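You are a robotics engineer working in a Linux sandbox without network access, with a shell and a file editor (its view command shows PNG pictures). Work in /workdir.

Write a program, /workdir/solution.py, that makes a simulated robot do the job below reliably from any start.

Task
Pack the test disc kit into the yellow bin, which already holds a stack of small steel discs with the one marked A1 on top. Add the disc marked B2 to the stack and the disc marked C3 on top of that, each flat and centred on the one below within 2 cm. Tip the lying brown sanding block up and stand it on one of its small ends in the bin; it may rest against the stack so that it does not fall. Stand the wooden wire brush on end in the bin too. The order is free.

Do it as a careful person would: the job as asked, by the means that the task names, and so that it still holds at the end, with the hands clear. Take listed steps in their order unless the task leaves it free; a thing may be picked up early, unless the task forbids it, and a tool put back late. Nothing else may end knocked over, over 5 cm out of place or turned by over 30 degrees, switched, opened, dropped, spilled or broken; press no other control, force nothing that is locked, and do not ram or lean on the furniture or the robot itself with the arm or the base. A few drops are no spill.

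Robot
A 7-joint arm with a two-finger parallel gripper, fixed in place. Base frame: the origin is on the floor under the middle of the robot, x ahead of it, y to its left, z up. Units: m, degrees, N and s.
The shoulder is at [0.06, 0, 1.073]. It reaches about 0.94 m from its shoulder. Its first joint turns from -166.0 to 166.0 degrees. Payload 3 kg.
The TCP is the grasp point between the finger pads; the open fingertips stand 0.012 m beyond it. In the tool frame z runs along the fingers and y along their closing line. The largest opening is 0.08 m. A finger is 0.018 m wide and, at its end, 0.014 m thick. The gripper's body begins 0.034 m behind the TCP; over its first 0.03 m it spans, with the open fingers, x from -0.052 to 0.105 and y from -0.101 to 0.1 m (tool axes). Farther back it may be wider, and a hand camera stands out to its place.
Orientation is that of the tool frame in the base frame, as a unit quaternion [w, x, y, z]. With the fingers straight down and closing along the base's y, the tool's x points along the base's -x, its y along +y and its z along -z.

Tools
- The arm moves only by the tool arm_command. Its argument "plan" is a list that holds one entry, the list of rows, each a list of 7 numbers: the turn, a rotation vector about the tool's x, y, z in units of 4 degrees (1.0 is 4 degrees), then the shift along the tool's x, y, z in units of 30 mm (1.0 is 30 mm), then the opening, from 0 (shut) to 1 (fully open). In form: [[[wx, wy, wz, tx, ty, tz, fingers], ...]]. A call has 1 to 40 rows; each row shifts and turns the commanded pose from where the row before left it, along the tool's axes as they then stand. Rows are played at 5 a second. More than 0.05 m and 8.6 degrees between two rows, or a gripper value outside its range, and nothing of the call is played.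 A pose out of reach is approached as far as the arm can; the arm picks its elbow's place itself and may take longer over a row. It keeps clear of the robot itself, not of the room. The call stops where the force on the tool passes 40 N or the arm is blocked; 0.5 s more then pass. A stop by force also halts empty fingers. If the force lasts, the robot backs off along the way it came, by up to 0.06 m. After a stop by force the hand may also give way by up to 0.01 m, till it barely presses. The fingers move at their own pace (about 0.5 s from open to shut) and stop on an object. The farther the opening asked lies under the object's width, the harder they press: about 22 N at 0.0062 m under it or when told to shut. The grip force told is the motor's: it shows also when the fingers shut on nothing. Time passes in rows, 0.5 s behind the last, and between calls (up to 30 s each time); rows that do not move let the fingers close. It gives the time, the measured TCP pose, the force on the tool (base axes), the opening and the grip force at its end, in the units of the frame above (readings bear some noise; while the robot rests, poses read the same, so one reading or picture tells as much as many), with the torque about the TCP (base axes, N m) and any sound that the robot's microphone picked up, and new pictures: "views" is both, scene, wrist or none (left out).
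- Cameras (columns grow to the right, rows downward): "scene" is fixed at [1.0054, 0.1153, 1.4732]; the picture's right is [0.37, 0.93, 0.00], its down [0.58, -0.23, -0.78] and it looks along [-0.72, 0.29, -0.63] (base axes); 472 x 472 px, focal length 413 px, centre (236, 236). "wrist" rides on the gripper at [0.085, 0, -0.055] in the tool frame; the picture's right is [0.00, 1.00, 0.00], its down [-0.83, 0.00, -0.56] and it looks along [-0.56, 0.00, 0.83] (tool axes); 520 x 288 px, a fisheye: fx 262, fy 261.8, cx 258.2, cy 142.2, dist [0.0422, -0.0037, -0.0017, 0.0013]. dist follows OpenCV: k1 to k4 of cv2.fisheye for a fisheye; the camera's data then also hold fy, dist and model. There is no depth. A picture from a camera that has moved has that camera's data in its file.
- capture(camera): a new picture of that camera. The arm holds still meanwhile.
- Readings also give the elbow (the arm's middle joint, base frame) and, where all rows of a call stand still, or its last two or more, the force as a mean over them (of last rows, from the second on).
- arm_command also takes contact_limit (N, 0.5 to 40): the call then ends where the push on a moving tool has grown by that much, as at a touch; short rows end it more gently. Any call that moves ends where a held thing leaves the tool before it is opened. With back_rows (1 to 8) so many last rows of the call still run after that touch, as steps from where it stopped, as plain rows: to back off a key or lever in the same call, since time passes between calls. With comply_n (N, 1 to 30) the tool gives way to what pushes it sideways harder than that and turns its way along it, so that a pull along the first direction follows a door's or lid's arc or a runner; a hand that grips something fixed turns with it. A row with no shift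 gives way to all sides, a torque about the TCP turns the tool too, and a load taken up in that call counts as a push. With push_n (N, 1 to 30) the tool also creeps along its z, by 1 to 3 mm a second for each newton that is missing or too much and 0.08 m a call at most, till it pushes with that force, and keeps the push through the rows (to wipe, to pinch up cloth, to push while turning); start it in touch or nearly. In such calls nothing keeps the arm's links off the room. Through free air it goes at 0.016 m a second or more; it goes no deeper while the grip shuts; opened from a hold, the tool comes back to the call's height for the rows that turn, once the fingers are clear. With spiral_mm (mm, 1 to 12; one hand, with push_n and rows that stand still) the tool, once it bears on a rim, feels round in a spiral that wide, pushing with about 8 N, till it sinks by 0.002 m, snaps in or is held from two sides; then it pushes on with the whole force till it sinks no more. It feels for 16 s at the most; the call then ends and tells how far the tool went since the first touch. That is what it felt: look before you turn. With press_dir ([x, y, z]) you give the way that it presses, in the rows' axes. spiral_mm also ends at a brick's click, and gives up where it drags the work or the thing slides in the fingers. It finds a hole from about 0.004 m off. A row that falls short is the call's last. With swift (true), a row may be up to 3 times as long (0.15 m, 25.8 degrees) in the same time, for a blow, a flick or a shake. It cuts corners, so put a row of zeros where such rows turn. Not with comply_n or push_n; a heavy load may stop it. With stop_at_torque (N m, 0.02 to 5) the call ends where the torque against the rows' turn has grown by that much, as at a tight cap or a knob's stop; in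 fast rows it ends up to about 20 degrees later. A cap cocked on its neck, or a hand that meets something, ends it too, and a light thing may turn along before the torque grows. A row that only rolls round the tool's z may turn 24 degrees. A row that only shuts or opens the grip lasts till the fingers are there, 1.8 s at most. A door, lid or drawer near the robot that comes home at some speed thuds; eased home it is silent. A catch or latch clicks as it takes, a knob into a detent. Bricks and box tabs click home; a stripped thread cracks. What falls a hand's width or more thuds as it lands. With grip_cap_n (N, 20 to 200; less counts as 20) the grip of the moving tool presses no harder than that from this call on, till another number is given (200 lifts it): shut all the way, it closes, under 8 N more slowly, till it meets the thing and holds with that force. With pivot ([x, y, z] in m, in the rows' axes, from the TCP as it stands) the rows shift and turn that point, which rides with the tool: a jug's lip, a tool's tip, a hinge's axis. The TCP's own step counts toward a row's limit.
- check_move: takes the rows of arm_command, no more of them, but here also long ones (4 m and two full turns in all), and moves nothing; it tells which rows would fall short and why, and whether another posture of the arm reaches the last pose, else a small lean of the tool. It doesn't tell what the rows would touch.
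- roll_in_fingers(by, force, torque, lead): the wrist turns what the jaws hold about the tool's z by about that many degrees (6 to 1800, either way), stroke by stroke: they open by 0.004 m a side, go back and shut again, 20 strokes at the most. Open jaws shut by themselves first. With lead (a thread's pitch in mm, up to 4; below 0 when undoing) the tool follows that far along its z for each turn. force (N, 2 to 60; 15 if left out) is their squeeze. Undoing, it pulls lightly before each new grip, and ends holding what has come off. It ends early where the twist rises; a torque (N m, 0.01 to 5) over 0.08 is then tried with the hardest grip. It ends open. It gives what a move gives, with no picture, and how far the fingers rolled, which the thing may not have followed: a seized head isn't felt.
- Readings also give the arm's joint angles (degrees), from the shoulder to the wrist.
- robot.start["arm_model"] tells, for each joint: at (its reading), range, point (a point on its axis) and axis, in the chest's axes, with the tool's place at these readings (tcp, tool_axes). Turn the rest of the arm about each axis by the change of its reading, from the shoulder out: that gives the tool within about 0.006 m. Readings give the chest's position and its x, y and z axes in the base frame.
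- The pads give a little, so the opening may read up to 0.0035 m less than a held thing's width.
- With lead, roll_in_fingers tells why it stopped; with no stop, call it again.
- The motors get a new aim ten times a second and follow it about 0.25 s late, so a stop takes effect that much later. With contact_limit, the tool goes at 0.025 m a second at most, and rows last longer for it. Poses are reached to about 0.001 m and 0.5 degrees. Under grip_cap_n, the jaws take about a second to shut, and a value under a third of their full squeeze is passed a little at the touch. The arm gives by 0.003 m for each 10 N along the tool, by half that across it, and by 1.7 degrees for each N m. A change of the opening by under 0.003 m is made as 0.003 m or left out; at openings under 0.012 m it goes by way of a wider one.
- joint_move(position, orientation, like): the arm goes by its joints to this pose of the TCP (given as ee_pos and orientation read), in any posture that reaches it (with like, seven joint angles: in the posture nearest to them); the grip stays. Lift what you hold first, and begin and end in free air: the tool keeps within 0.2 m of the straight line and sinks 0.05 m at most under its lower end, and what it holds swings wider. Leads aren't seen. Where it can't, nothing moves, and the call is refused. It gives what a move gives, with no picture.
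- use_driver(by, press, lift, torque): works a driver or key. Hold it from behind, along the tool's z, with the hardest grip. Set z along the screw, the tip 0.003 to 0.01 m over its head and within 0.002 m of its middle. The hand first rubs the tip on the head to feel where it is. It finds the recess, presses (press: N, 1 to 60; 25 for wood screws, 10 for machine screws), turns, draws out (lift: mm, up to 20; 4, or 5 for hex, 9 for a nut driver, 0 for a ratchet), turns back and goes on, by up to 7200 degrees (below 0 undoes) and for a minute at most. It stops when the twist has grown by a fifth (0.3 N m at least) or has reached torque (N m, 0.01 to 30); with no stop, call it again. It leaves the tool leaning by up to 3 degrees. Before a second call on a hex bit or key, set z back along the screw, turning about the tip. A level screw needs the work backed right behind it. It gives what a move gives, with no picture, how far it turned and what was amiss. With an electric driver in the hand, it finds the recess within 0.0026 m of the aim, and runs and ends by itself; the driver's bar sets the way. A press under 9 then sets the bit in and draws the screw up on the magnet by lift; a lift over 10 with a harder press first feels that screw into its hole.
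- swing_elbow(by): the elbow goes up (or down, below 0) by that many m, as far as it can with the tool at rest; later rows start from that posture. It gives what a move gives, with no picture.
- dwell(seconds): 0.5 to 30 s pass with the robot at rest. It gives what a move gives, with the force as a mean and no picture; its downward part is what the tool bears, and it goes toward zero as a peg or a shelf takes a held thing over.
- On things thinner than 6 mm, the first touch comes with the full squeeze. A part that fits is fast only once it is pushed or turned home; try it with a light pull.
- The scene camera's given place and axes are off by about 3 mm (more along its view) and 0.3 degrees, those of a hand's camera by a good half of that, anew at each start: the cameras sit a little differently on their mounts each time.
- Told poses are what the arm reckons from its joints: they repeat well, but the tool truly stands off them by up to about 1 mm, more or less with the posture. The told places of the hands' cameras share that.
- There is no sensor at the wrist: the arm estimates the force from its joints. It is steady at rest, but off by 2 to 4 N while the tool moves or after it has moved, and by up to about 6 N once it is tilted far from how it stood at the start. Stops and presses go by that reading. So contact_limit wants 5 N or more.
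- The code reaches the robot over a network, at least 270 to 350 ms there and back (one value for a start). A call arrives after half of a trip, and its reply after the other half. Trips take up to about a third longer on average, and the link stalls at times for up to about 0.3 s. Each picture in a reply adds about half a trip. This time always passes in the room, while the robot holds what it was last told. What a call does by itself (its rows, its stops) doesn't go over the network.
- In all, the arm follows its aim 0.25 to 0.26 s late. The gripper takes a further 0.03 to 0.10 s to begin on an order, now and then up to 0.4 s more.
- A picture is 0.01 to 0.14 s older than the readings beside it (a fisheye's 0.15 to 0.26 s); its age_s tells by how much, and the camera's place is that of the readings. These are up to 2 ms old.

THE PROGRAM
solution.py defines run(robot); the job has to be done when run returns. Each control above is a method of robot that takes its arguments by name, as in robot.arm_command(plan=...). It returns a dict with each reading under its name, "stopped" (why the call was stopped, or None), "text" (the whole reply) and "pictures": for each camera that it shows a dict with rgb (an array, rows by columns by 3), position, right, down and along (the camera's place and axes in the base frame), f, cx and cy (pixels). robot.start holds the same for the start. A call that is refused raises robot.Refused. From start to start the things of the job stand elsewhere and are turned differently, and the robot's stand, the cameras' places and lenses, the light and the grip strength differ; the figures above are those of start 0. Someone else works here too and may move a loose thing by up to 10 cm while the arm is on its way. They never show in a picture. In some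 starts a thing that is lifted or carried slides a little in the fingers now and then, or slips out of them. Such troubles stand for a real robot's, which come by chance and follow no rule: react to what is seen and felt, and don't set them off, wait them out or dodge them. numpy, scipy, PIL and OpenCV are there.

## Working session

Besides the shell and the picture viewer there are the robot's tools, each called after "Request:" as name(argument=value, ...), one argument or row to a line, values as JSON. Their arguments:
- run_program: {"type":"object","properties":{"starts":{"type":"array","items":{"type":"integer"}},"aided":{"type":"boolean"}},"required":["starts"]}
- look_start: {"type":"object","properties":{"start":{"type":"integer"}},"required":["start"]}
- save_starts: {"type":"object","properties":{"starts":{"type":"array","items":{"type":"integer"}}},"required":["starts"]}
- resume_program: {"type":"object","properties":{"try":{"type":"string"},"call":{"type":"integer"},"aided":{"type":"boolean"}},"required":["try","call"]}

Start 0 reads:
clock: 0.0
ee_pos: [0.0104, 0.4642, 1.1425]
orientation: [0.0, 0.0, 1.0, 0.0]
force: [0.0, 0.0, 0.0]
moment: [0.0, 0.0, 0.0]
gripper_width: 0.08
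grasp_force: 0.1
joint angles: [47.7, -23.2, 42.3, 125.5, 16.1, 72.8, 82.7]
elbow: [-0.027, -0.0129, 1.3869]
chest position: [-0.0, -0.0, 1.0729]
chest axes: [[1.0, 0.0, 0.0], [0.0, 1.0, 0.0], [0.0, 0.0, 1.0]]
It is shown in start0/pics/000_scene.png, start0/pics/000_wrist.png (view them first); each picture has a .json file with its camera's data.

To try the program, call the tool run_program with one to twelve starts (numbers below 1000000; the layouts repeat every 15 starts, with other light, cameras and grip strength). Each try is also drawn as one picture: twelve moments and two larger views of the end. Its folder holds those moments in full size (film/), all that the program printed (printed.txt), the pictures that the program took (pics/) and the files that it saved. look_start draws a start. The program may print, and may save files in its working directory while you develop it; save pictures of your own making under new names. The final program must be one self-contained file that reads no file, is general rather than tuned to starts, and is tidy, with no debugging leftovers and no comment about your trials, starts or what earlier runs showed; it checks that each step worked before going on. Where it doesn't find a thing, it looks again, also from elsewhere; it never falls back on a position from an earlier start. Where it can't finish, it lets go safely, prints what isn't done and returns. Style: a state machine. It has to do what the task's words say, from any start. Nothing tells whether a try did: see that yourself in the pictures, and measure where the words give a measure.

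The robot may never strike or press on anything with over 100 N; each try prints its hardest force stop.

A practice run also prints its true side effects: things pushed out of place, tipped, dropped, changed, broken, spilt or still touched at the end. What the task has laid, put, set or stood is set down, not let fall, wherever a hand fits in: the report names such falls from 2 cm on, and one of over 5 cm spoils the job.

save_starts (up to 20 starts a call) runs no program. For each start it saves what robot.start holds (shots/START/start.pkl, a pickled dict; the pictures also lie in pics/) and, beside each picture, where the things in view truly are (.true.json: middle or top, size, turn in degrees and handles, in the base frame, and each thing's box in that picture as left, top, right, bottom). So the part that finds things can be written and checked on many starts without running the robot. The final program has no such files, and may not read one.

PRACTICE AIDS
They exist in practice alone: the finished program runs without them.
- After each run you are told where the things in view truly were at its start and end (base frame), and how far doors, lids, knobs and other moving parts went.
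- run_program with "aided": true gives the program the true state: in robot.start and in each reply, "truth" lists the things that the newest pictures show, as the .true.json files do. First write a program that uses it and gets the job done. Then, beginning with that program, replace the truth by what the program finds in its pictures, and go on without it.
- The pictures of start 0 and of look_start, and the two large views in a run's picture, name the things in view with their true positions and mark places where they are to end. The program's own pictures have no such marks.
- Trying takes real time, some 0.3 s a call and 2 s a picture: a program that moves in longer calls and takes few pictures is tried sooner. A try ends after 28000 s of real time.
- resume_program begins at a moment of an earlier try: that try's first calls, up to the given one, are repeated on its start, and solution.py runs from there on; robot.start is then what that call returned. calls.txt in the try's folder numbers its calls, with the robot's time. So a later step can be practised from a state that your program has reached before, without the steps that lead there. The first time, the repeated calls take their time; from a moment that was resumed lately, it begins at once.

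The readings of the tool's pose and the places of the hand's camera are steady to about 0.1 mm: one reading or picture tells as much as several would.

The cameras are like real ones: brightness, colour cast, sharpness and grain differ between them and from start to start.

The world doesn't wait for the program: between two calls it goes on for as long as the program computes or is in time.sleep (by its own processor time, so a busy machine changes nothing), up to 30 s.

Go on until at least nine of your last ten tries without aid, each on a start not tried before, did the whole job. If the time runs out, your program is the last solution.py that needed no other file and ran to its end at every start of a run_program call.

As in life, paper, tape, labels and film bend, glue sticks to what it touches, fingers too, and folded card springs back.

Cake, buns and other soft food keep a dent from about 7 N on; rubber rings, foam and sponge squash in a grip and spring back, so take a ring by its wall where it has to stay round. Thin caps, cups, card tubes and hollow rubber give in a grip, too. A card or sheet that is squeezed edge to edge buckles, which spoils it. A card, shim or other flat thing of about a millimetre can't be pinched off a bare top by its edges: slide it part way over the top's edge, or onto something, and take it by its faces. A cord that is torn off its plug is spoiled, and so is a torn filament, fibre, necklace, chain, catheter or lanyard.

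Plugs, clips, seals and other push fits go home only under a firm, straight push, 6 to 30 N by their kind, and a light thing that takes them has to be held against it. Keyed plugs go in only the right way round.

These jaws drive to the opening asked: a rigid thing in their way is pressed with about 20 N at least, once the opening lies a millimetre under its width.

```bash
cd /workdir; ls -laR . | head -50; cat start0/pics/*.json; nproc; free -g; python3 -c "import cv2, scipy, numpy; print(cv2.__version__, scipy.__version__, numpy.__version__)"; pip list 2>/dev/null
```

```text
.:
total 16
drwxr-xr-x  4 agent agent 4096 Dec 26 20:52 .
drwxr-xr-x 22 root  root  4096 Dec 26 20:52 ..
drwxr-xr-x  2 agent agent 4096 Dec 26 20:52 pics
drwxr-xr-x  3 agent agent 4096 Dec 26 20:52 start0

./pics:
total 8
drwxr-xr-x 2 agent agent 4096 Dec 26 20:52 .
drwxr-xr-x 4 agent agent 4096 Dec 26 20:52 ..

./start0:
total 12
drwxr-xr-x 3 agent agent 4096 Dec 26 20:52 .
drwxr-xr-x 4 agent agent 4096 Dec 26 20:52 ..
drwxr-xr-x 2 agent agent 4096 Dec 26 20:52 pics

./start0/pics:
total 512
drwxr-xr-x 2 agent agent   4096 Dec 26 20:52 .
drwxr-xr-x 3 agent agent   4096 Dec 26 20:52 ..
-rw-r--r-- 1 agent agent    196 Jan  1  1970 000_scene.json
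-rw-r--r-- 1 agent agent 284966 Jan  1  1970 000_scene.png
-rw-r--r-- 1 agent agent    271 Jan  1  1970 000_wrist.json
-rw-r--r-- 1 agent agent 220018 Jan  1  1970 000_wrist.png
{"position": [1.0054, 0.1153, 1.4732], "right": [0.3736, 0.9276, 0.0], "down": [0.583, -0.2348, -0.7778], "along": [-0.7215, 0.2905, -0.6285], "f": 412.8, "cx": 236.0, "cy": 236.0, "age_s": 0.136}{"position": [-0.0748, 0.4633, 1.1975], "right": [-0.0022, 1.0, -0.001], "down": [0.8271, 0.0024, 0.562], "along": [0.562, 0.0004, -0.8271], "f": 262.0, "cx": 258.2, "cy": 142.2, "fy": 261.8, "dist": [0.0422, -0.0037, -0.0017, 0.0013], "model": "fisheye", "age_s": 0.185}2
               total        used        free      shared  buff/cache   available
Mem:               3           0           3           0           0           3
Swap:              0           0           0
4.12.0 1.16.1 2.3.5
```

View /workdir/start0/pics/000_scene.png

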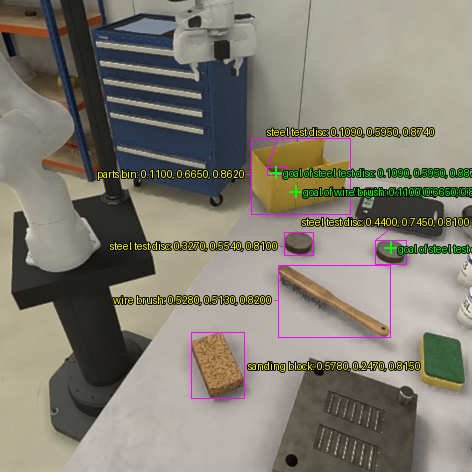

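View /workdir/start0/pics/000_wrist.png

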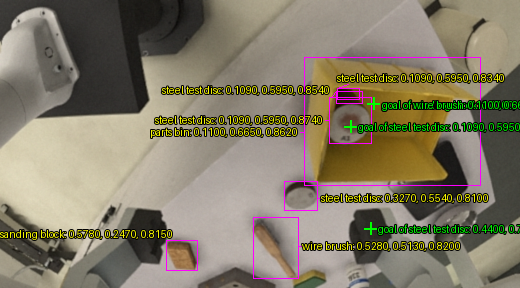

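Request:
save_starts(
  starts=[0,1,2,3,4,5,6,7,8,9,10,11,12,13,14],
)

```text
shots/0: start.pkl, pics/000_scene.true.json, pics/000_wrist.true.json
shots/1: start.pkl, pics/000_scene.true.json, pics/000_wrist.true.json
shots/2: start.pkl, pics/000_scene.true.json, pics/000_wrist.true.json
shots/3: start.pkl, pics/000_scene.true.json, pics/000_wrist.true.json
shots/4: start.pkl, pics/000_scene.true.json, pics/000_wrist.true.json
shots/5: start.pkl, pics/000_scene.true.json, pics/000_wrist.true.json
shots/6: start.pkl, pics/000_scene.true.json, pics/000_wrist.true.json
shots/7: start.pkl, pics/000_scene.true.json, pics/000_wrist.true.json
shots/8: start.pkl, pics/000_scene.true.json, pics/000_wrist.true.json
shots/9: start.pkl, pics/000_scene.true.json, pics/000_wrist.true.json
shots/10: start.pkl, pics/000_scene.true.json, pics/000_wrist.true.json
shots/11: start.pkl, pics/000_scene.true.json, pics/000_wrist.true.json
shots/12: start.pkl, pics/000_scene.true.json, pics/000_wrist.true.json
shots/13: start.pkl, pics/000_scene.true.json, pics/000_wrist.true.json
shots/14: start.pkl, pics/000_scene.true.json, pics/000_wrist.true.json
```

```bash
cd /workdir; ls -R shots/0; cat shots/0/pics/000_scene.true.json; echo; cat shots/0/pics/000_wrist.true.json; echo; python3 -c "
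import pickle
d=pickle.load(open('shots/0/start.pkl','rb'))
for k,v in d.items():
    if k=='pictures':
        for c,p in v.items():
            print(c,{a:(b if a!='rgb' else b.shape) for a,b in p.items()})
    else: print(k,repr(v))
"
```

```text
shots/0:
pics
start.pkl

shots/0/pics:
000_scene.json
000_scene.png
000_scene.true.json
000_wrist.json
000_wrist.png
000_wrist.true.json
{"time_s": 0.0, "things": [{"name": "steel test disc", "centre": [0.44, 0.745, 0.81], "size": [0.068, 0.068, 0.02], "yaw": 133.0, "tilt": 0, "foot_top_z": [0.8, 0.82], "box": [375, 240, 406, 264]}, {"name": "steel test disc", "centre": [0.109, 0.595, 0.874], "size": [0.068, 0.068, 0.02], "yaw": 89.0, "tilt": 0, "foot_top_z": [0.864, 0.884], "box": [267, 167, 287, 175]}, {"name": "steel test disc", "centre": [0.327, 0.554, 0.81], "size": [0.068, 0.068, 0.02], "yaw": -151.0, "tilt": 0, "foot_top_z": [0.8, 0.82], "box": [284, 232, 313, 255]}, {"name": "sanding block", "centre": [0.578, 0.247, 0.815], "size": [0.11, 0.062, 0.03], "yaw": -180.0, "tilt": 0, "foot_top_z": [0.8, 0.83], "box": [191, 332, 244, 398]}, {"name": "parts bin", "centre": [0.11, 0.665, 0.862], "size": [0.15, 0.235, 0.125], "yaw": 179.0, "tilt": 0, "foot_top_z": [0.8, 0.925], "handles": [[0.113, 0.779, 0.865]], "box": [251, 138, 350, 214]}, {"name": "wire brush", "centre": [0.528, 0.513, 0.82], "size": [0.266, 0.03, 0.04], "yaw": -157.0, "tilt": 0, "foot_top_z": [0.8, 0.84], "handles": [[0.598, 0.543, 0.833]], "box": [278, 265, 390, 337]}, {"name": "steel test disc", "centre": [0.109, 0.595, 0.854], "size": [0.068, 0.068, 0.02], "yaw": 89.0, "tilt": 0, "foot_top_z": [0.844, 0.864]}, {"name": "steel test disc", "centre": [0.109, 0.595, 0.834], "size": [0.068, 0.068, 0.02], "yaw": 89.0, "tilt": 0, "foot_top_z": [0.824, 0.844]}]}
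{"time_s": 0.0, "things": [{"name": "steel test disc", "centre": [0.44, 0.745, 0.81], "size": [0.068, 0.068, 0.02], "yaw": 133.0, "tilt": 0, "foot_top_z": [0.8, 0.82]}, {"name": "steel test disc", "centre": [0.109, 0.595, 0.874], "size": [0.068, 0.068, 0.02], "yaw": 89.0, "tilt": 0, "foot_top_z": [0.864, 0.884], "box": [329, 97, 371, 143]}, {"name": "steel test disc", "centre": [0.327, 0.554, 0.81], "size": [0.068, 0.068, 0.02], "yaw": -151.0, "tilt": 0, "foot_top_z": [0.8, 0.82], "box": [284, 181, 317, 210]}, {"name": "sanding block", "centre": [0.578, 0.247, 0.815], "size": [0.11, 0.062, 0.03], "yaw": -180.0, "tilt": 0, "foot_top_z": [0.8, 0.83], "box": [166, 240, 197, 270]}, {"name": "parts bin", "centre": [0.11, 0.665, 0.862], "size": [0.15, 0.235, 0.125], "yaw": 179.0, "tilt": 0, "foot_top_z": [0.8, 0.925], "handles": [[0.113, 0.779, 0.865]], "box": [304, 57, 480, 185]}, {"name": "wire brush", "centre": [0.528, 0.513, 0.82], "size": [0.266, 0.03, 0.04], "yaw": -157.0, "tilt": 0, "foot_top_z": [0.8, 0.84], "handles": [[0.598, 0.543, 0.833]], "box": [253, 217, 298, 278]}, {"name": "steel test disc", "centre": [0.109, 0.595, 0.854], "size": [0.068, 0.068, 0.02], "yaw": 89.0, "tilt": 0, "foot_top_z": [0.844, 0.864], "box": [336, 91, 362, 103]}, {"name": "steel test disc", "centre": [0.109, 0.595, 0.834], "size": [0.068, 0.068, 0.02], "yaw": 89.0, "tilt": 0, "foot_top_z": [0.824, 0.844], "box": [337, 88, 359, 99]}]}
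stopped None
text 'clock: 0.0\nee_pos: [0.0104, 0.4642, 1.1425]\norientation: [0.0, 0.0, 1.0, 0.0]\nforce: [0.0, 0.0, 0.0]\nmoment: [0.0, 0.0, 0.0]\ngripper_width: 0.08\ngrasp_force: 0.1\njoint angles: [47.7, -23.2, 42.3, 125.5, 16.1, 72.8, 82.7]\nelbow: [-0.027, -0.0129, 1.3869]\nchest position: [-0.0, -0.0, 1.0729]\nchest axes: [[1.0, 0.0, 0.0], [0.0, 1.0, 0.0], [0.0, 0.0, 1.0]]'
clock 0.0
ee_pos [0.0104, 0.4642, 1.1425]
orientation [0.0, 0.0, 1.0, 0.0]
force [0.0, 0.0, 0.0]
moment [0.0, 0.0, 0.0]
gripper_width 0.08
grasp_force 0.1
joint angles [47.7, -23.2, 42.3, 125.5, 16.1, 72.8, 82.7]
elbow [-0.027, -0.0129, 1.3869]
chest position [-0.0, -0.0, 1.0729]
chest axes [[1.0, 0.0, 0.0], [0.0, 1.0, 0.0], [0.0, 0.0, 1.0]]
scene {'position': array([1.0054, 0.1153, 1.4732]), 'right': array([0.3736, 0.9276, 0.    ]), 'down': array([ 0.583 , -0.2348, -0.7778]), 'along': array([-0.7215,  0.2905, -0.6285]), 'f': 412.8, 'cx': 236.0, 'cy': 236.0, 'age_s': 0.136, 'rgb': (472, 472, 3)}
wrist {'position': array([-0.0748,  0.4633,  1.1975]), 'right': array([-0.0022,  1.    , -0.001 ]), 'down': array([0.8271, 0.0024, 0.562 ]), 'along': array([ 5.620e-01,  4.000e-04, -8.271e-01]), 'f': 262.0, 'cx': 258.2, 'cy': 142.2, 'fy': 261.8, 'dist': array([ 0.0422, -0.0037, -0.0017,  0.0013]), 'model': 'fisheye', 'age_s': 0.185, 'rgb': (288, 520, 3)}
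arm_model {'at': [47.73, -23.19, 42.33, 125.46, 16.12, 72.8, 82.74], 'range': [[-164.0, 164.0], [-99.0, 99.0], [-164.0, 164.0], [6.0, 174.0], [-164.0, 164.0], [-33.0, 179.0], [-209.0, 119.0]], 'point': [[0.06, 0.0, 0.0], [0.06, 0.0, 0.0], [-0.0237, -0.0921, 0.2905], [-0.0271, -0.0132, 0.3145], [-0.0008, 0.3768, 0.2765], [-0.0008, 0.3768, 0.2765], [0.0103, 0.464, 0.1694]], 'axis': [[0.0, 0.0, 1.0], [-0.74, 0.6726, 0.0], [-0.2649, -0.2915, 0.9192], [-0.9634, 0.0392, -0.2652], [0.1201, 0.9476, -0.2961], [-0.9921, 0.1257, -0.0001], [0.0, -0.0004, -1.0]], 'slides': [False, False, False, False, False, False, False], 'tcp': [0.0103, 0.464, 0.0694], 'tool_axes': [[-1.0, -0.0006, 0.0], [-0.0006, 1.0, -0.0004], [0.0, -0.0004, -1.0]]}
```

```bash
cd /workdir; cat > summ.py <<'E'
import pickle, json, sys, glob
import numpy as np
for s in sys.argv[1:]:
    d=pickle.load(open(f'shots/{s}/start.pkl','rb'))
    print('==',s,'ee',d['ee_pos'],d['orientation'],'chest',d['chest position'],'J',d['joint angles'])
    p=d['scene'] if 'scene' in d else d['pictures']['scene']
    print('  cam',p['position'],p['along'],p['f'],p['rgb'].shape)
    th={}
    for c in ('scene','wrist'):
        for t in json.load(open(f'shots/{s}/pics/000_{c}.true.json'))['things']:
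            th.setdefault((t['name'],tuple(t['centre'])),t)
    for k,t in sorted(th.items()):
        print('  ',t['name'],t['centre'],t['size'],t['yaw'],t['tilt'],t.get('handles'))
E
python3 summ.py 0 1 2 3 4 5 6 7 8 9 10 11 12 13 14
python3 -c "
import pickle,numpy as np,cv2
ims=[];ws=[]
for s in range(15):
    ims.append(cv2.resize(cv2.imread(f'shots/{s}/pics/000_scene.png'),(472,472)))
    ws.append(cv2.imread(f'shots/{s}/pics/000_wrist.png'))
for k in range(2):
    l=ims[k*8:k*8+8]
    while len(l)<8:l.append(np.zeros_like(l[0]))
    cv2.imwrite(f'/tmp/m{k}.png',np.vstack([np.hstack(l[:4]),np.hstack(l[4:])]))
cv2.imwrite('/tmp/w.png',np.vstack([np.hstack(ws[i*3:i*3+3]) for i in range(5)]))
"
```

```text
== 0 ee [0.0104, 0.4642, 1.1425] [0.0, 0.0, 1.0, 0.0] chest [-0.0, -0.0, 1.0729] J [47.7, -23.2, 42.3, 125.5, 16.1, 72.8, 82.7]
  cam [1.0054 0.1153 1.4732] [-0.7215  0.2905 -0.6285] 412.8 (472, 472, 3)
   parts bin [0.11, 0.665, 0.862] [0.15, 0.235, 0.125] 179.0 0 [[0.113, 0.779, 0.865]]
   sanding block [0.578, 0.247, 0.815] [0.11, 0.062, 0.03] -180.0 0 None
   steel test disc [0.109, 0.595, 0.834] [0.068, 0.068, 0.02] 89.0 0 None
   steel test disc [0.109, 0.595, 0.854] [0.068, 0.068, 0.02] 89.0 0 None
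   steel test disc [0.109, 0.595, 0.874] [0.068, 0.068, 0.02] 89.0 0 None
   steel test disc [0.327, 0.554, 0.81] [0.068, 0.068, 0.02] -151.0 0 None
   steel test disc [0.44, 0.745, 0.81] [0.068, 0.068, 0.02] 133.0 0 None
   wire brush [0.528, 0.513, 0.82] [0.266, 0.03, 0.04] -157.0 0 [[0.598, 0.543, 0.833]]
== 1 ee [0.0695, 0.5355, 1.1522] [0.0, -0.001, 1.0, 0.0] chest [0.0001, 0.0001, 1.0732] J [75.3, -4.8, 13.2, 112.0, 1.2, 72.7, 88.0]
  cam [1.0308 0.1161 1.4374] [-0.7465  0.3209 -0.5828] 443.0 (472, 472, 3)
   parts bin [0.307, 0.47, 0.862] [0.15, 0.235, 0.125] 60.0 0 [[0.407, 0.414, 0.865]]
   sanding block [0.427, 0.273, 0.815] [0.11, 0.062, 0.03] 175.0 0 None
   steel test disc [0.246, 0.505, 0.854] [0.068, 0.068, 0.02] -30.0 0 None
   steel test disc [0.246, 0.505, 0.874] [0.068, 0.068, 0.02] -30.0 0 None
   steel test disc [0.247, 0.505, 0.814] [0.068, 0.068, 0.02] -30.0 0 None
   steel test disc [0.247, 0.505, 0.834] [0.068, 0.068, 0.02] -30.0 0 None
   steel test disc [0.42, 0.593, 0.81] [0.068, 0.068, 0.02] -101.0 0 None
   steel test disc [0.553, 0.393, 0.81] [0.068, 0.068, 0.02] -88.0 0 None
   wire brush [0.643, 0.569, 0.82] [0.266, 0.03, 0.04] 143.0 0 [[0.703, 0.523, 0.833]]
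== 2 ee [0.2931, 0.414, 1.2413] [0.0, 0.0, 1.0, 0.0] chest [0.0, -0.0001, 1.073] J [58.4, -15.1, 1.9, 110.1, 0.5, 85.0, 60.2]
  cam [0.5753 0.9444 1.6401] [-0.2397 -0.5945 -0.7676] 537.6 (472, 472, 3)
   parts bin [0.248, 0.548, 0.862] [0.15, 0.235, 0.125] -125.0 0 [[0.154, 0.614, 0.865]]
   sanding block [0.406, 0.27, 0.815] [0.11, 0.062, 0.03] 16.0 0 None
   steel test disc [0.305, 0.508, 0.814] [0.068, 0.068, 0.02] 145.0 0 None
   steel test disc [0.305, 0.508, 0.834] [0.068, 0.068, 0.02] 145.0 0 None
   steel test disc [0.305, 0.508, 0.854] [0.068, 0.068, 0.02] 145.0 0 None
   steel test disc [0.305, 0.508, 0.874] [0.068, 0.068, 0.02] 145.0 0 None
   steel test disc [0.45, 0.627, 0.81] [0.068, 0.068, 0.02] 29.0 0 None
   steel test disc [0.6, 0.241, 0.81] [0.068, 0.068, 0.02] -169.0 0 None
   wire brush [0.58, 0.473, 0.82] [0.266, 0.03, 0.04] -134.0 0 [[0.632, 0.527, 0.833]]
== 3 ee [0.2795, 0.2581, 1.243] [0.0, 0.0, 1.0, 0.0] chest [-0.0001, -0.0001, 1.0729] J [40.7, -39.1, 6.0, 129.2, 3.8, 89.7, 45.3]
  cam [-0.1627  0.6975  1.5284] [ 0.6015 -0.4199 -0.6796] 561.3 (472, 472, 3)
   parts bin [0.264, 0.47, 0.862] [0.15, 0.235, 0.125] 55.0 0 [[0.358, 0.404, 0.865]]
   sanding block [0.527, 0.166, 0.815] [0.11, 0.062, 0.03] -8.0 0 None
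   steel test disc [0.207, 0.51, 0.874] [0.068, 0.068, 0.02] -35.0 0 None
   steel test disc [0.388, 0.578, 0.81] [0.068, 0.068, 0.02] -82.0 0 None
   steel test disc [0.561, 0.408, 0.81] [0.068, 0.068, 0.02] -159.0 0 None
   wire brush [0.555, 0.527, 0.82] [0.266, 0.03, 0.04] -42.0 0 [[0.498, 0.578, 0.833]]
== 4 ee [0.4469, 0.0171, 1.1487] [0.0, -0.001, 1.0, 0.0] chest [0.0001, -0.0001, 1.0731] J [1.3, -31.0, 1.0, 137.6, 0.5, 73.4, 2.0]
  cam [0.5241 0.8957 1.5927] [-0.1985 -0.6258 -0.7543] 498.2 (472, 472, 3)
   parts bin [0.233, 0.445, 0.862] [0.15, 0.235, 0.125] 45.0 0 [[0.314, 0.365, 0.865]]
   sanding block [0.604, 0.157, 0.815] [0.11, 0.062, 0.03] 5.0 0 None
   steel test disc [0.184, 0.495, 0.874] [0.068, 0.068, 0.02] -45.0 0 None
   steel test disc [0.323, 0.549, 0.81] [0.068, 0.068, 0.02] 83.0 0 None
   steel test disc [0.424, 0.241, 0.81] [0.068, 0.068, 0.02] 3.0 0 None
   wire brush [0.555, 0.527, 0.82] [0.266, 0.03, 0.04] -42.0 0 [[0.499, 0.578, 0.833]]
== 5 ee [0.1535, 0.452, 1.1991] [0.0, -0.001, 1.0, 0.0] chest [0.0002, -0.0002, 1.0729] J [76.3, -18.0, 1.7, 119.1, 0.5, 78.9, 77.8]
  cam [1.0067 0.543  1.5265] [-0.7405 -0.1377 -0.6578] 439.6 (472, 472, 3)
   parts bin [0.185, 0.512, 0.862] [0.15, 0.235, 0.125] -48.0 0 [[0.099, 0.436, 0.865]]
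   sanding block [0.404, 0.182, 0.815] [0.11, 0.062, 0.03] 95.0 0 None
   steel test disc [0.237, 0.558, 0.814] [0.068, 0.068, 0.02] -138.0 0 None
   steel test disc [0.237, 0.558, 0.834] [0.068, 0.068, 0.02] -138.0 0 None
   steel test disc [0.238, 0.558, 0.854] [0.068, 0.068, 0.02] -138.0 0 None
   steel test disc [0.238, 0.558, 0.874] [0.068, 0.068, 0.02] -138.0 0 None
   steel test disc [0.431, 0.727, 0.81] [0.068, 0.068, 0.02] 37.0 0 None
   steel test disc [0.499, 0.301, 0.81] [0.068, 0.068, 0.02] 52.0 0 None
   wire brush [0.549, 0.472, 0.82] [0.266, 0.03, 0.04] -45.0 0 [[0.495, 0.525, 0.833]]
== 6 ee [0.404, 0.0883, 1.2003] [0.0, 0.0, 1.0, 0.0] chest [0.0001, -0.0002, 1.0729] J [7.5, -37.2, 5.1, 134.4, 3.1, 82.6, 11.2]
  cam [0.6967 1.0776 1.4924] [-0.3838 -0.7347 -0.5594] 498.1 (472, 472, 3)
   parts bin [0.182, 0.532, 0.862] [0.15, 0.235, 0.125] -158.0 0 [[0.14, 0.638, 0.865]]
   sanding block [0.406, 0.331, 0.815] [0.11, 0.062, 0.03] -20.0 0 None
   steel test disc [0.209, 0.467, 0.874] [0.068, 0.068, 0.02] 112.0 0 None
   steel test disc [0.361, 0.602, 0.81] [0.068, 0.068, 0.02] 18.0 0 None
   steel test disc [0.485, 0.475, 0.81] [0.068, 0.068, 0.02] 143.0 0 None
   wire brush [0.617, 0.405, 0.82] [0.266, 0.03, 0.04] 47.0 0 [[0.565, 0.35, 0.833]]
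== 7 ee [0.0068, 0.4168, 1.1784] [-0.001, 0.0, 1.0, 0.0] chest [-0.0002, 0.0, 1.0729] J [55.2, -31.5, 33.8, 128.1, 17.2, 79.5, 81.7]
  cam [ 0.5009 -0.2815  1.4535] [-0.27    0.7654 -0.5841] 453.4 (472, 472, 3)
   parts bin [0.157, 0.525, 0.862] [0.15, 0.235, 0.125] 142.0 0 [[0.228, 0.616, 0.865]]
   sanding block [0.245, 0.39, 0.815] [0.11, 0.062, 0.03] 56.0 0 None
   steel test disc [0.114, 0.47, 0.874] [0.068, 0.068, 0.02] 52.0 0 None
   steel test disc [0.115, 0.47, 0.854] [0.068, 0.068, 0.02] 52.0 0 None
   steel test disc [0.466, 0.537, 0.81] [0.068, 0.068, 0.02] -122.0 0 None
   steel test disc [0.564, 0.29, 0.81] [0.068, 0.068, 0.02] 99.0 0 None
   wire brush [0.52, 0.635, 0.82] [0.266, 0.03, 0.04] -49.0 0 [[0.47, 0.692, 0.833]]
== 8 ee [-0.02, 0.4844, 1.2157] [0.0, 0.0, 1.0, 0.0] chest [0.0, -0.0, 1.0731] J [48.7, -18.4, 43.4, 111.1, 12.7, 82.7, 88.9]
  cam [0.9819 0.3084 1.6107] [-0.6742  0.1605 -0.7209] 405.9 (472, 472, 3)
   parts bin [0.239, 0.593, 0.862] [0.15, 0.235, 0.125] -105.0 0 [[0.129, 0.623, 0.865]]
   sanding block [0.455, 0.378, 0.815] [0.11, 0.062, 0.03] 163.0 0 None
   steel test disc [0.307, 0.575, 0.874] [0.068, 0.068, 0.02] 165.0 0 None
   steel test disc [0.466, 0.7, 0.81] [0.068, 0.068, 0.02] 138.0 0 None
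   steel test disc [0.596, 0.475, 0.81] [0.068, 0.068, 0.02] 98.0 0 None
   wire brush [0.638, 0.586, 0.82] [0.266, 0.03, 0.04] 124.0 0 [[0.68, 0.522, 0.833]]
== 9 ee [0.398, -0.175, 1.1553] [0.0, 0.0, 1.0, 0.0] chest [-0.0, -0.0003, 1.0731] J [-24.9, -32.4, -2.0, 137.7, -1.1, 74.7, -26.3]
  cam [0.7261 0.645  1.7248] [-0.2398 -0.5573 -0.7949] 502.6 (472, 472, 3)
   parts bin [0.493, 0.356, 0.862] [0.15, 0.235, 0.125] -40.0 0 [[0.419, 0.269, 0.865]]
   sanding block [0.483, -0.14, 0.815] [0.11, 0.062, 0.03] 89.0 0 None
   steel test disc [0.538, 0.409, 0.874] [0.068, 0.068, 0.02] -130.0 0 None
   steel test disc [0.571, -0.021, 0.81] [0.068, 0.068, 0.02] -84.0 0 None
   steel test disc [0.709, 0.176, 0.81] [0.068, 0.068, 0.02] 92.0 0 None
   wire brush [0.758, -0.062, 0.82] [0.266, 0.03, 0.04] -79.0 0 [[0.743, 0.013, 0.833]]
== 10 ee [0.2407, 0.3704, 1.1708] [0.0, 0.0, 1.0, 0.0] chest [0.0, -0.0, 1.0729] J [84.9, -28.1, -17.3, 130.8, -8.3, 76.4, 71.5]
  cam [0.8742 0.3168 1.7659] [-0.5964  0.056  -0.8007] 400.8 (472, 472, 3)
   parts bin [0.069, 0.668, 0.862] [0.15, 0.235, 0.125] 45.0 0 [[0.15, 0.586, 0.865]]
   sanding block [0.44, 0.175, 0.815] [0.11, 0.062, 0.03] 124.0 0 None
   steel test disc [0.02, 0.717, 0.874] [0.068, 0.068, 0.02] -45.0 0 None
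   steel test disc [0.303, 0.484, 0.81] [0.068, 0.068, 0.02] 140.0 0 None
   steel test disc [0.506, 0.327, 0.81] [0.068, 0.068, 0.02] -159.0 0 None
   wire brush [0.486, 0.714, 0.82] [0.266, 0.03, 0.04] -25.0 0 [[0.418, 0.747, 0.833]]
== 11 ee [0.2893, 0.3429, 1.2021] [-0.001, 0.0, 1.0, 0.0] chest [0.0, 0.0, 1.073] J [52.9, -26.6, 2.6, 126.3, 1.3, 80.3, 55.1]
  cam [0.7744 0.7979 1.5774] [-0.4543 -0.4842 -0.7478] 520.4 (472, 472, 3)
   parts bin [0.216, 0.396, 0.862] [0.15, 0.235, 0.125] 10.0 0 [[0.236, 0.283, 0.865]]
   sanding block [0.566, 0.255, 0.815] [0.11, 0.062, 0.03] -35.0 0 None
   steel test disc [0.204, 0.465, 0.814] [0.068, 0.068, 0.02] -80.0 0 None
   steel test disc [0.204, 0.465, 0.834] [0.068, 0.068, 0.02] -80.0 0 None
   steel test disc [0.204, 0.465, 0.854] [0.068, 0.068, 0.02] -80.0 0 None
   steel test disc [0.204, 0.465, 0.874] [0.068, 0.068, 0.02] -80.0 0 None
   steel test disc [0.408, 0.671, 0.81] [0.068, 0.068, 0.02] -154.0 0 None
   steel test disc [0.504, 0.408, 0.81] [0.068, 0.068, 0.02] 24.0 0 None
   wire brush [0.543, 0.538, 0.82] [0.266, 0.03, 0.04] -40.0 0 [[0.485, 0.587, 0.833]]
== 12 ee [0.4011, 0.0862, 1.1541] [-0.002, 0.0, 1.0, 0.002] chest [-0.0002, -0.0002, 1.073] J [11.0, -37.8, 2.4, 141.6, 1.7, 76.3, 12.5]
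  cam [-0.2352  0.4266  1.5907] [ 0.6775 -0.1159 -0.7263] 549.9 (472, 472, 3)
   parts bin [0.237, 0.521, 0.862] [0.15, 0.235, 0.125] -138.0 0 [[0.16, 0.607, 0.865]]
   sanding block [0.427, 0.378, 0.815] [0.11, 0.062, 0.03] -106.0 0 None
   steel test disc [0.283, 0.469, 0.874] [0.068, 0.068, 0.02] 132.0 0 None
   steel test disc [0.548, 0.323, 0.81] [0.068, 0.068, 0.02] 34.0 0 None
   steel test disc [0.551, 0.478, 0.81] [0.068, 0.068, 0.02] -130.0 0 None
   wire brush [0.626, 0.527, 0.82] [0.266, 0.03, 0.04] -42.0 0 [[0.569, 0.578, 0.833]]
== 13 ee [0.3125, 0.3279, 1.1888] [0.0, 0.0, 1.0, 0.0] chest [0.0, -0.0001, 1.0731] J [49.1, -26.5, 2.6, 128.1, 1.2, 78.4, 51.2]
  cam [ 0.601  -0.1402  1.5874] [-0.2828  0.6612 -0.6948] 448.3 (472, 472, 3)
   parts bin [0.264, 0.486, 0.862] [0.15, 0.235, 0.125] 69.0 0 [[0.37, 0.445, 0.865]]
   sanding block [0.44, 0.342, 0.815] [0.11, 0.062, 0.03] -95.0 0 None
   steel test disc [0.198, 0.511, 0.814] [0.068, 0.068, 0.02] -21.0 0 None
   steel test disc [0.198, 0.511, 0.834] [0.068, 0.068, 0.02] -21.0 0 None
   steel test disc [0.198, 0.511, 0.854] [0.068, 0.068, 0.02] -21.0 0 None
   steel test disc [0.198, 0.511, 0.874] [0.068, 0.068, 0.02] -21.0 0 None
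   steel test disc [0.42, 0.684, 0.81] [0.068, 0.068, 0.02] 121.0 0 None
   steel test disc [0.614, 0.43, 0.81] [0.068, 0.068, 0.02] -111.0 0 None
   wire brush [0.626, 0.598, 0.82] [0.266, 0.03, 0.04] -42.0 0 [[0.569, 0.649, 0.833]]
== 14 ee [0.1339, 0.4944, 1.2002] [0.0, -0.001, 1.0, 0.0] chest [0.0001, 0.0, 1.0731] J [74.8, -11.3, 6.1, 112.2, 1.2, 79.1, 80.4]
  cam [ 0.3453 -0.1701  1.6321] [-0.0052  0.6811 -0.7322] 551.5 (472, 472, 3)
   parts bin [0.295, 0.436, 0.862] [0.15, 0.235, 0.125] -176.0 0 [[0.286, 0.551, 0.865]]
   sanding block [0.509, 0.309, 0.815] [0.11, 0.062, 0.03] -148.0 0 None
   steel test disc [0.3, 0.367, 0.834] [0.068, 0.068, 0.02] 94.0 0 None
   steel test disc [0.3, 0.367, 0.854] [0.068, 0.068, 0.02] 94.0 0 None
   steel test disc [0.3, 0.367, 0.874] [0.068, 0.068, 0.02] 94.0 0 None
   steel test disc [0.391, 0.658, 0.81] [0.068, 0.068, 0.02] 60.0 0 None
   steel test disc [0.578, 0.421, 0.81] [0.068, 0.068, 0.02] 74.0 0 None
   wire brush [0.579, 0.537, 0.82] [0.266, 0.03, 0.04] -45.0 0 [[0.525, 0.59, 0.833]]
```

View /tmp/m0.png

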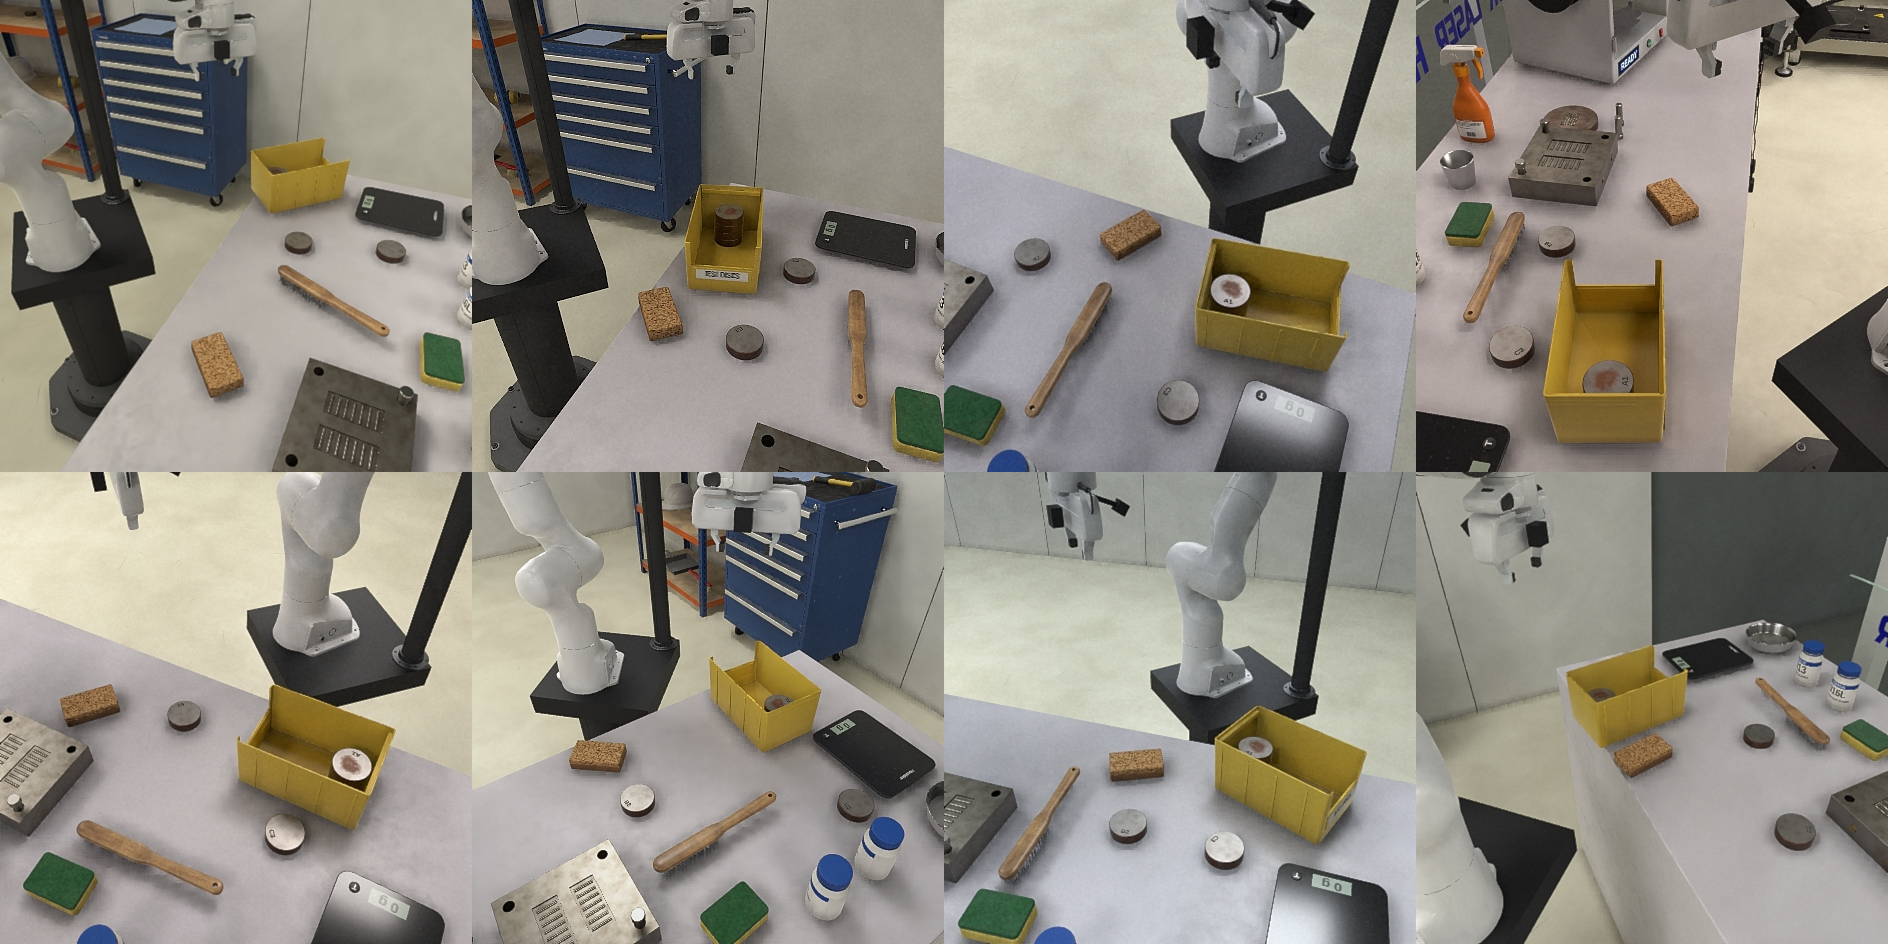

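View /tmp/m1.png

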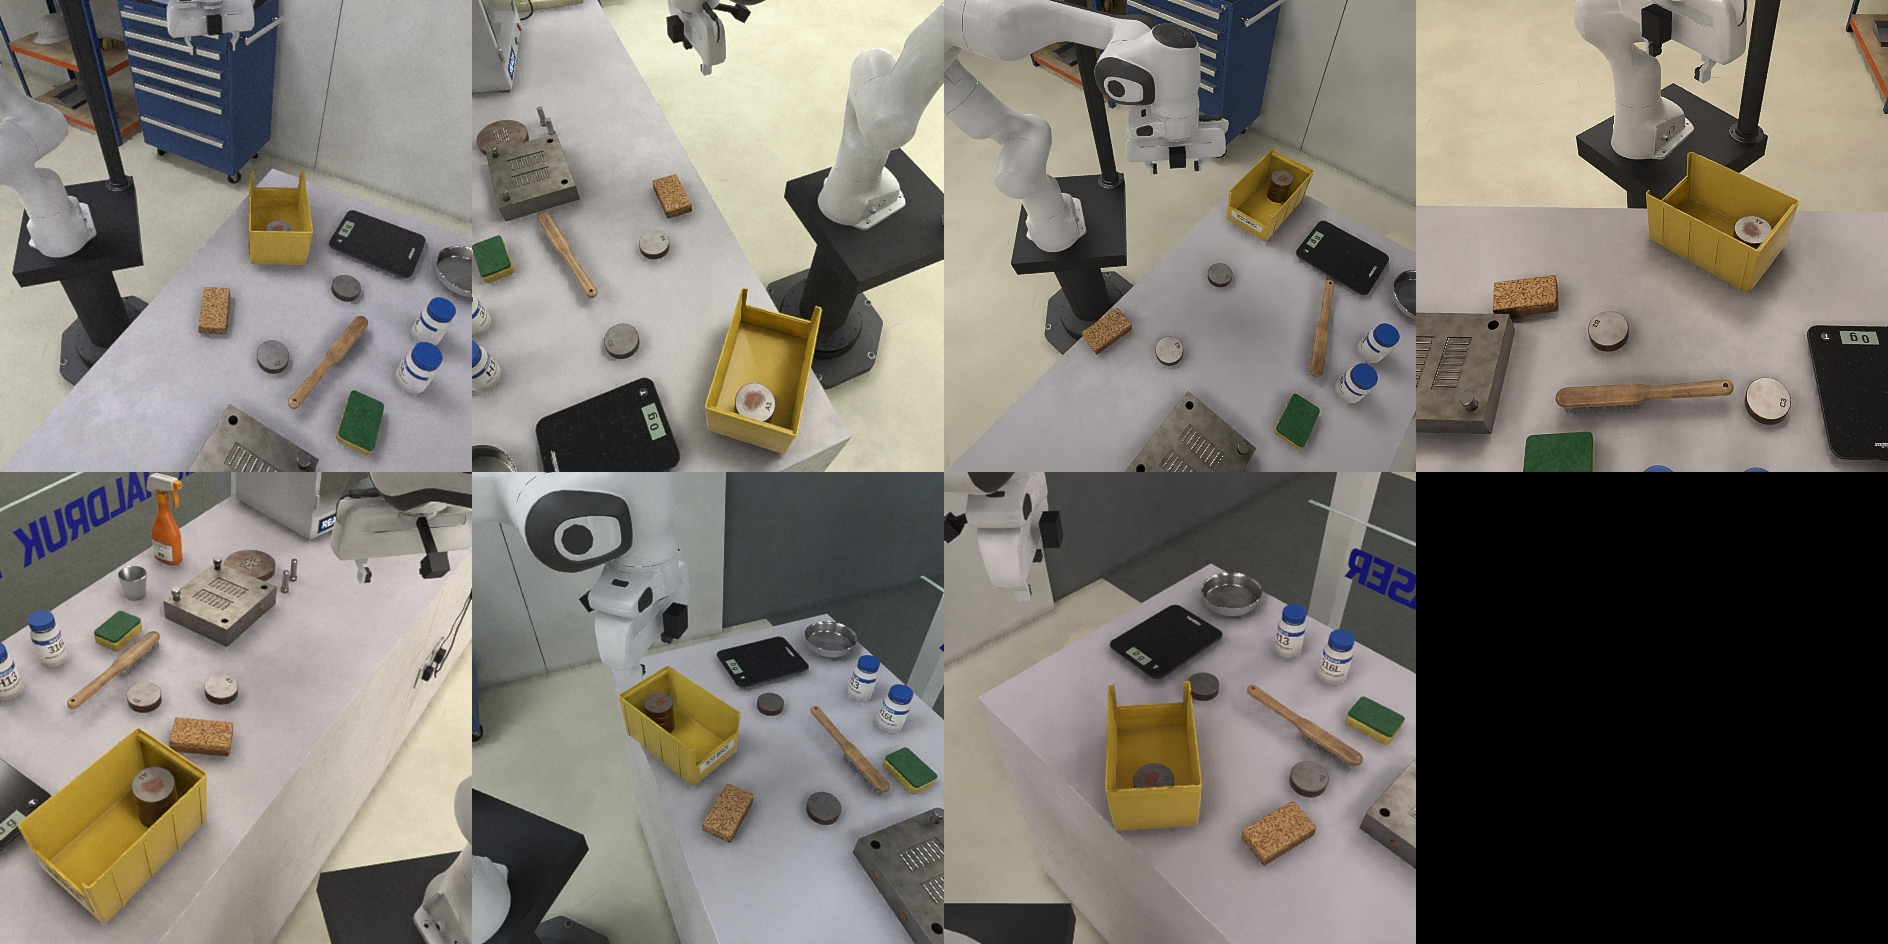

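View /tmp/w.png

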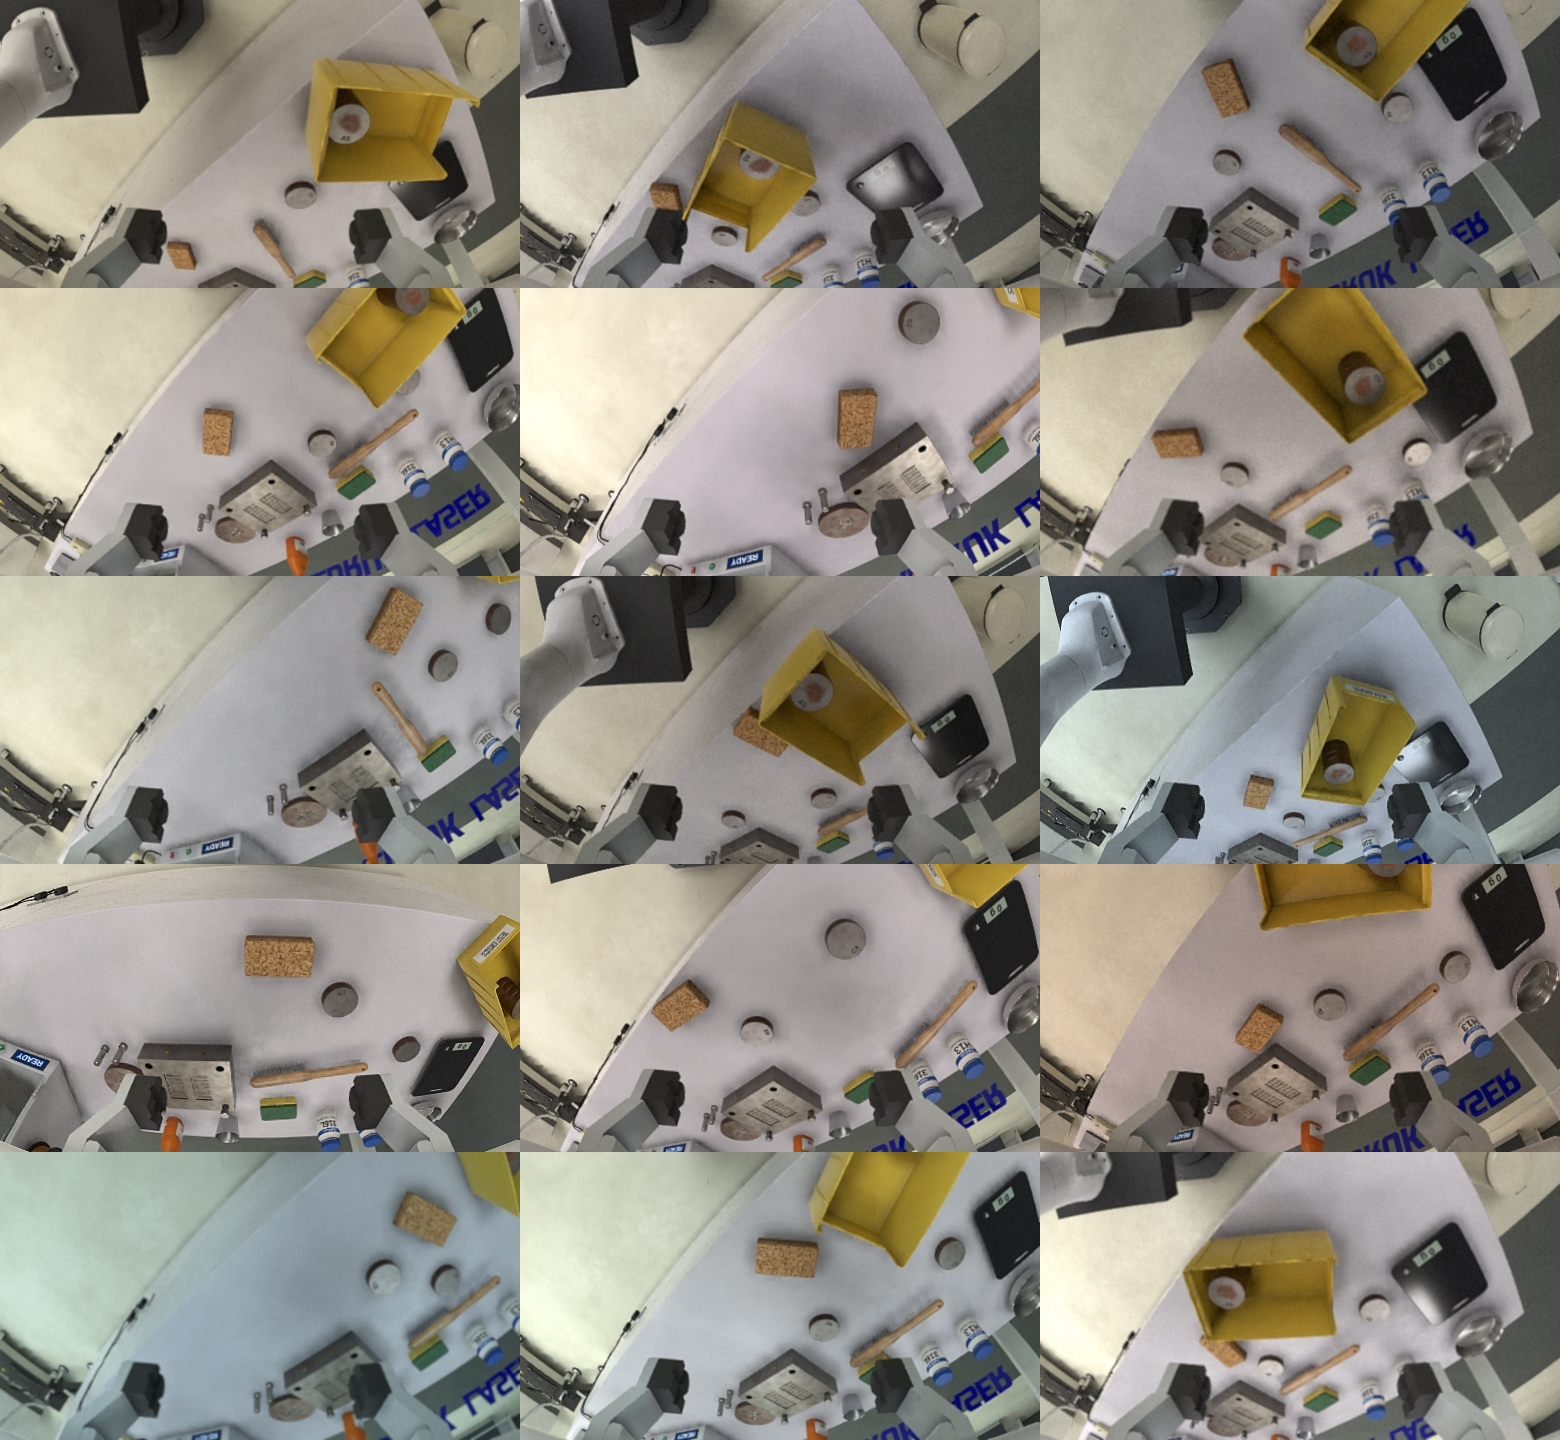

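```bash
mkdir -p /workdir/dev; cd /workdir; cat > dev/base.py <<'E'
import numpy as np, cv2, pickle, json
from scipy.spatial.transform import Rotation as Rot
def quat_R(q): return Rot.from_quat([q[1],q[2],q[3],q[0]]).as_matrix()
def R_quat(R):
    x,y,z,w=Rot.from_matrix(R).as_quat(); return [float(w),float(x),float(y),float(z)]
def Rz(a): return Rot.from_euler('z',a,degrees=True).as_matrix()
def Ry(a): return Rot.from_euler('y',a,degrees=True).as_matrix()
def Rx(a): return Rot.from_euler('x',a,degrees=True).as_matrix()
DOWN=np.diag([-1.,1,-1])
def down(yaw,pitch=0): return Rz(yaw)@DOWN@Ry(pitch)
class Arm:
    def __init__(s,robot):
        s.r=robot; s.last=robot.start; s.g=1.0; s.log=[]
    @property
    def p(s): return np.array(s.last['ee_pos'])
    @property
    def R(s): return quat_R(s.last['orientation'])
    def rows(s,way,step=0.04,turn=7.5,g=None):
        g=s.g if g is None else g
        p,R=s.p,s.R; rows=[]
        for q,Q in way:
            q=np.array(q,float)
            rv=Rot.from_matrix(R.T@Q).as_rotvec()
            n=int(max(1,np.ceil(np.linalg.norm(q-p)/step),np.ceil(np.degrees(np.linalg.norm(rv))/turn)))
            d=(q-p)/n; dR=Rot.from_rotvec(rv/n).as_matrix()
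            for i in range(n):
                rows.append([*(np.degrees(rv/n)/4),*(R.T@d/0.03),g]); R=R@dR
            p=q
        return [[float(v) for v in r] for r in rows]
    def go(s,*way,step=0.04,turn=7.5,views=None,**kw):
        rows=s.rows(way,step,turn)
        while rows:
            a,rows=rows[:40],rows[40:]
            k=dict(kw)
            if views and not rows: k['views']=views
            s.last=s.r.arm_command(plan=[a],**k)
            if s.last['stopped']: print('STOPPED',s.last['stopped']); break
        q,Q=way[-1]
        print('go err mm',np.round((s.p-q)*1000,1),'deg',round(np.degrees(Rot.from_matrix(s.R.T@Q).magnitude()),2),'J',s.last['joint angles'],'F',s.last['force'],'t',s.last['clock'])
        return s.last
    def grip(s,g,n=3,**kw):
        s.g=g
        s.last=s.r.arm_command(plan=[[[0,0,0,0,0,0,g]]*n],**kw)
        print('grip',s.last['gripper_width'],s.last['grasp_force'],s.last['force'])
        return s.last
E
cat dev/base.py > solution.py; cat >> solution.py <<'E'
def run(robot):
    a=Arm(robot)
    print(list(robot.start.keys()))
    T=robot.start['truth']; print(T)
    r=a.go(([0.3,0.45,1.1],down(30)),views='both'); print(r['text']); print(r.keys())
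    print(robot.check_move(plan=[a.rows([([0.3,0.45,1.1],down(150))])]))
    print(robot.check_move(plan=[a.rows([([0.3,0.45,1.1],down(-140))])]))
    print(robot.check_move(plan=[a.rows([([1.0,0.45,1.1],down(30))])]))
    # hand near scene camera
    for y in (70,25,-20,-65,-110):
        a.go(([0.68,0.25,1.15],down(y)),views='scene')
    a.go(([0.55,0.3,1.05],down(0)))
    for c in ([0.553,0.393],[0.42,0.593]):
        for h in (0.95,0.88):
            a.go(([c[0],c[1],h],down(30)),views='wrist')
    a.go(([0.42,0.593,1.05],down(30)))
    a.go(([0.307,0.47,1.05],down(-30)),views='both')
    a.go(([0.307,0.47,0.98],down(-30)),views='both')
    a.go(([0.307,0.47,1.02],down(60)),views='both')
    a.go(([0.307,0.47,1.02],down(150)),views='both')
    a.go(([0.643,0.569,1.0],down(53)),views='both')
    r=robot.capture(camera='wrist'); print(r['text'], r.keys())
E
```

```text
(no output)
```

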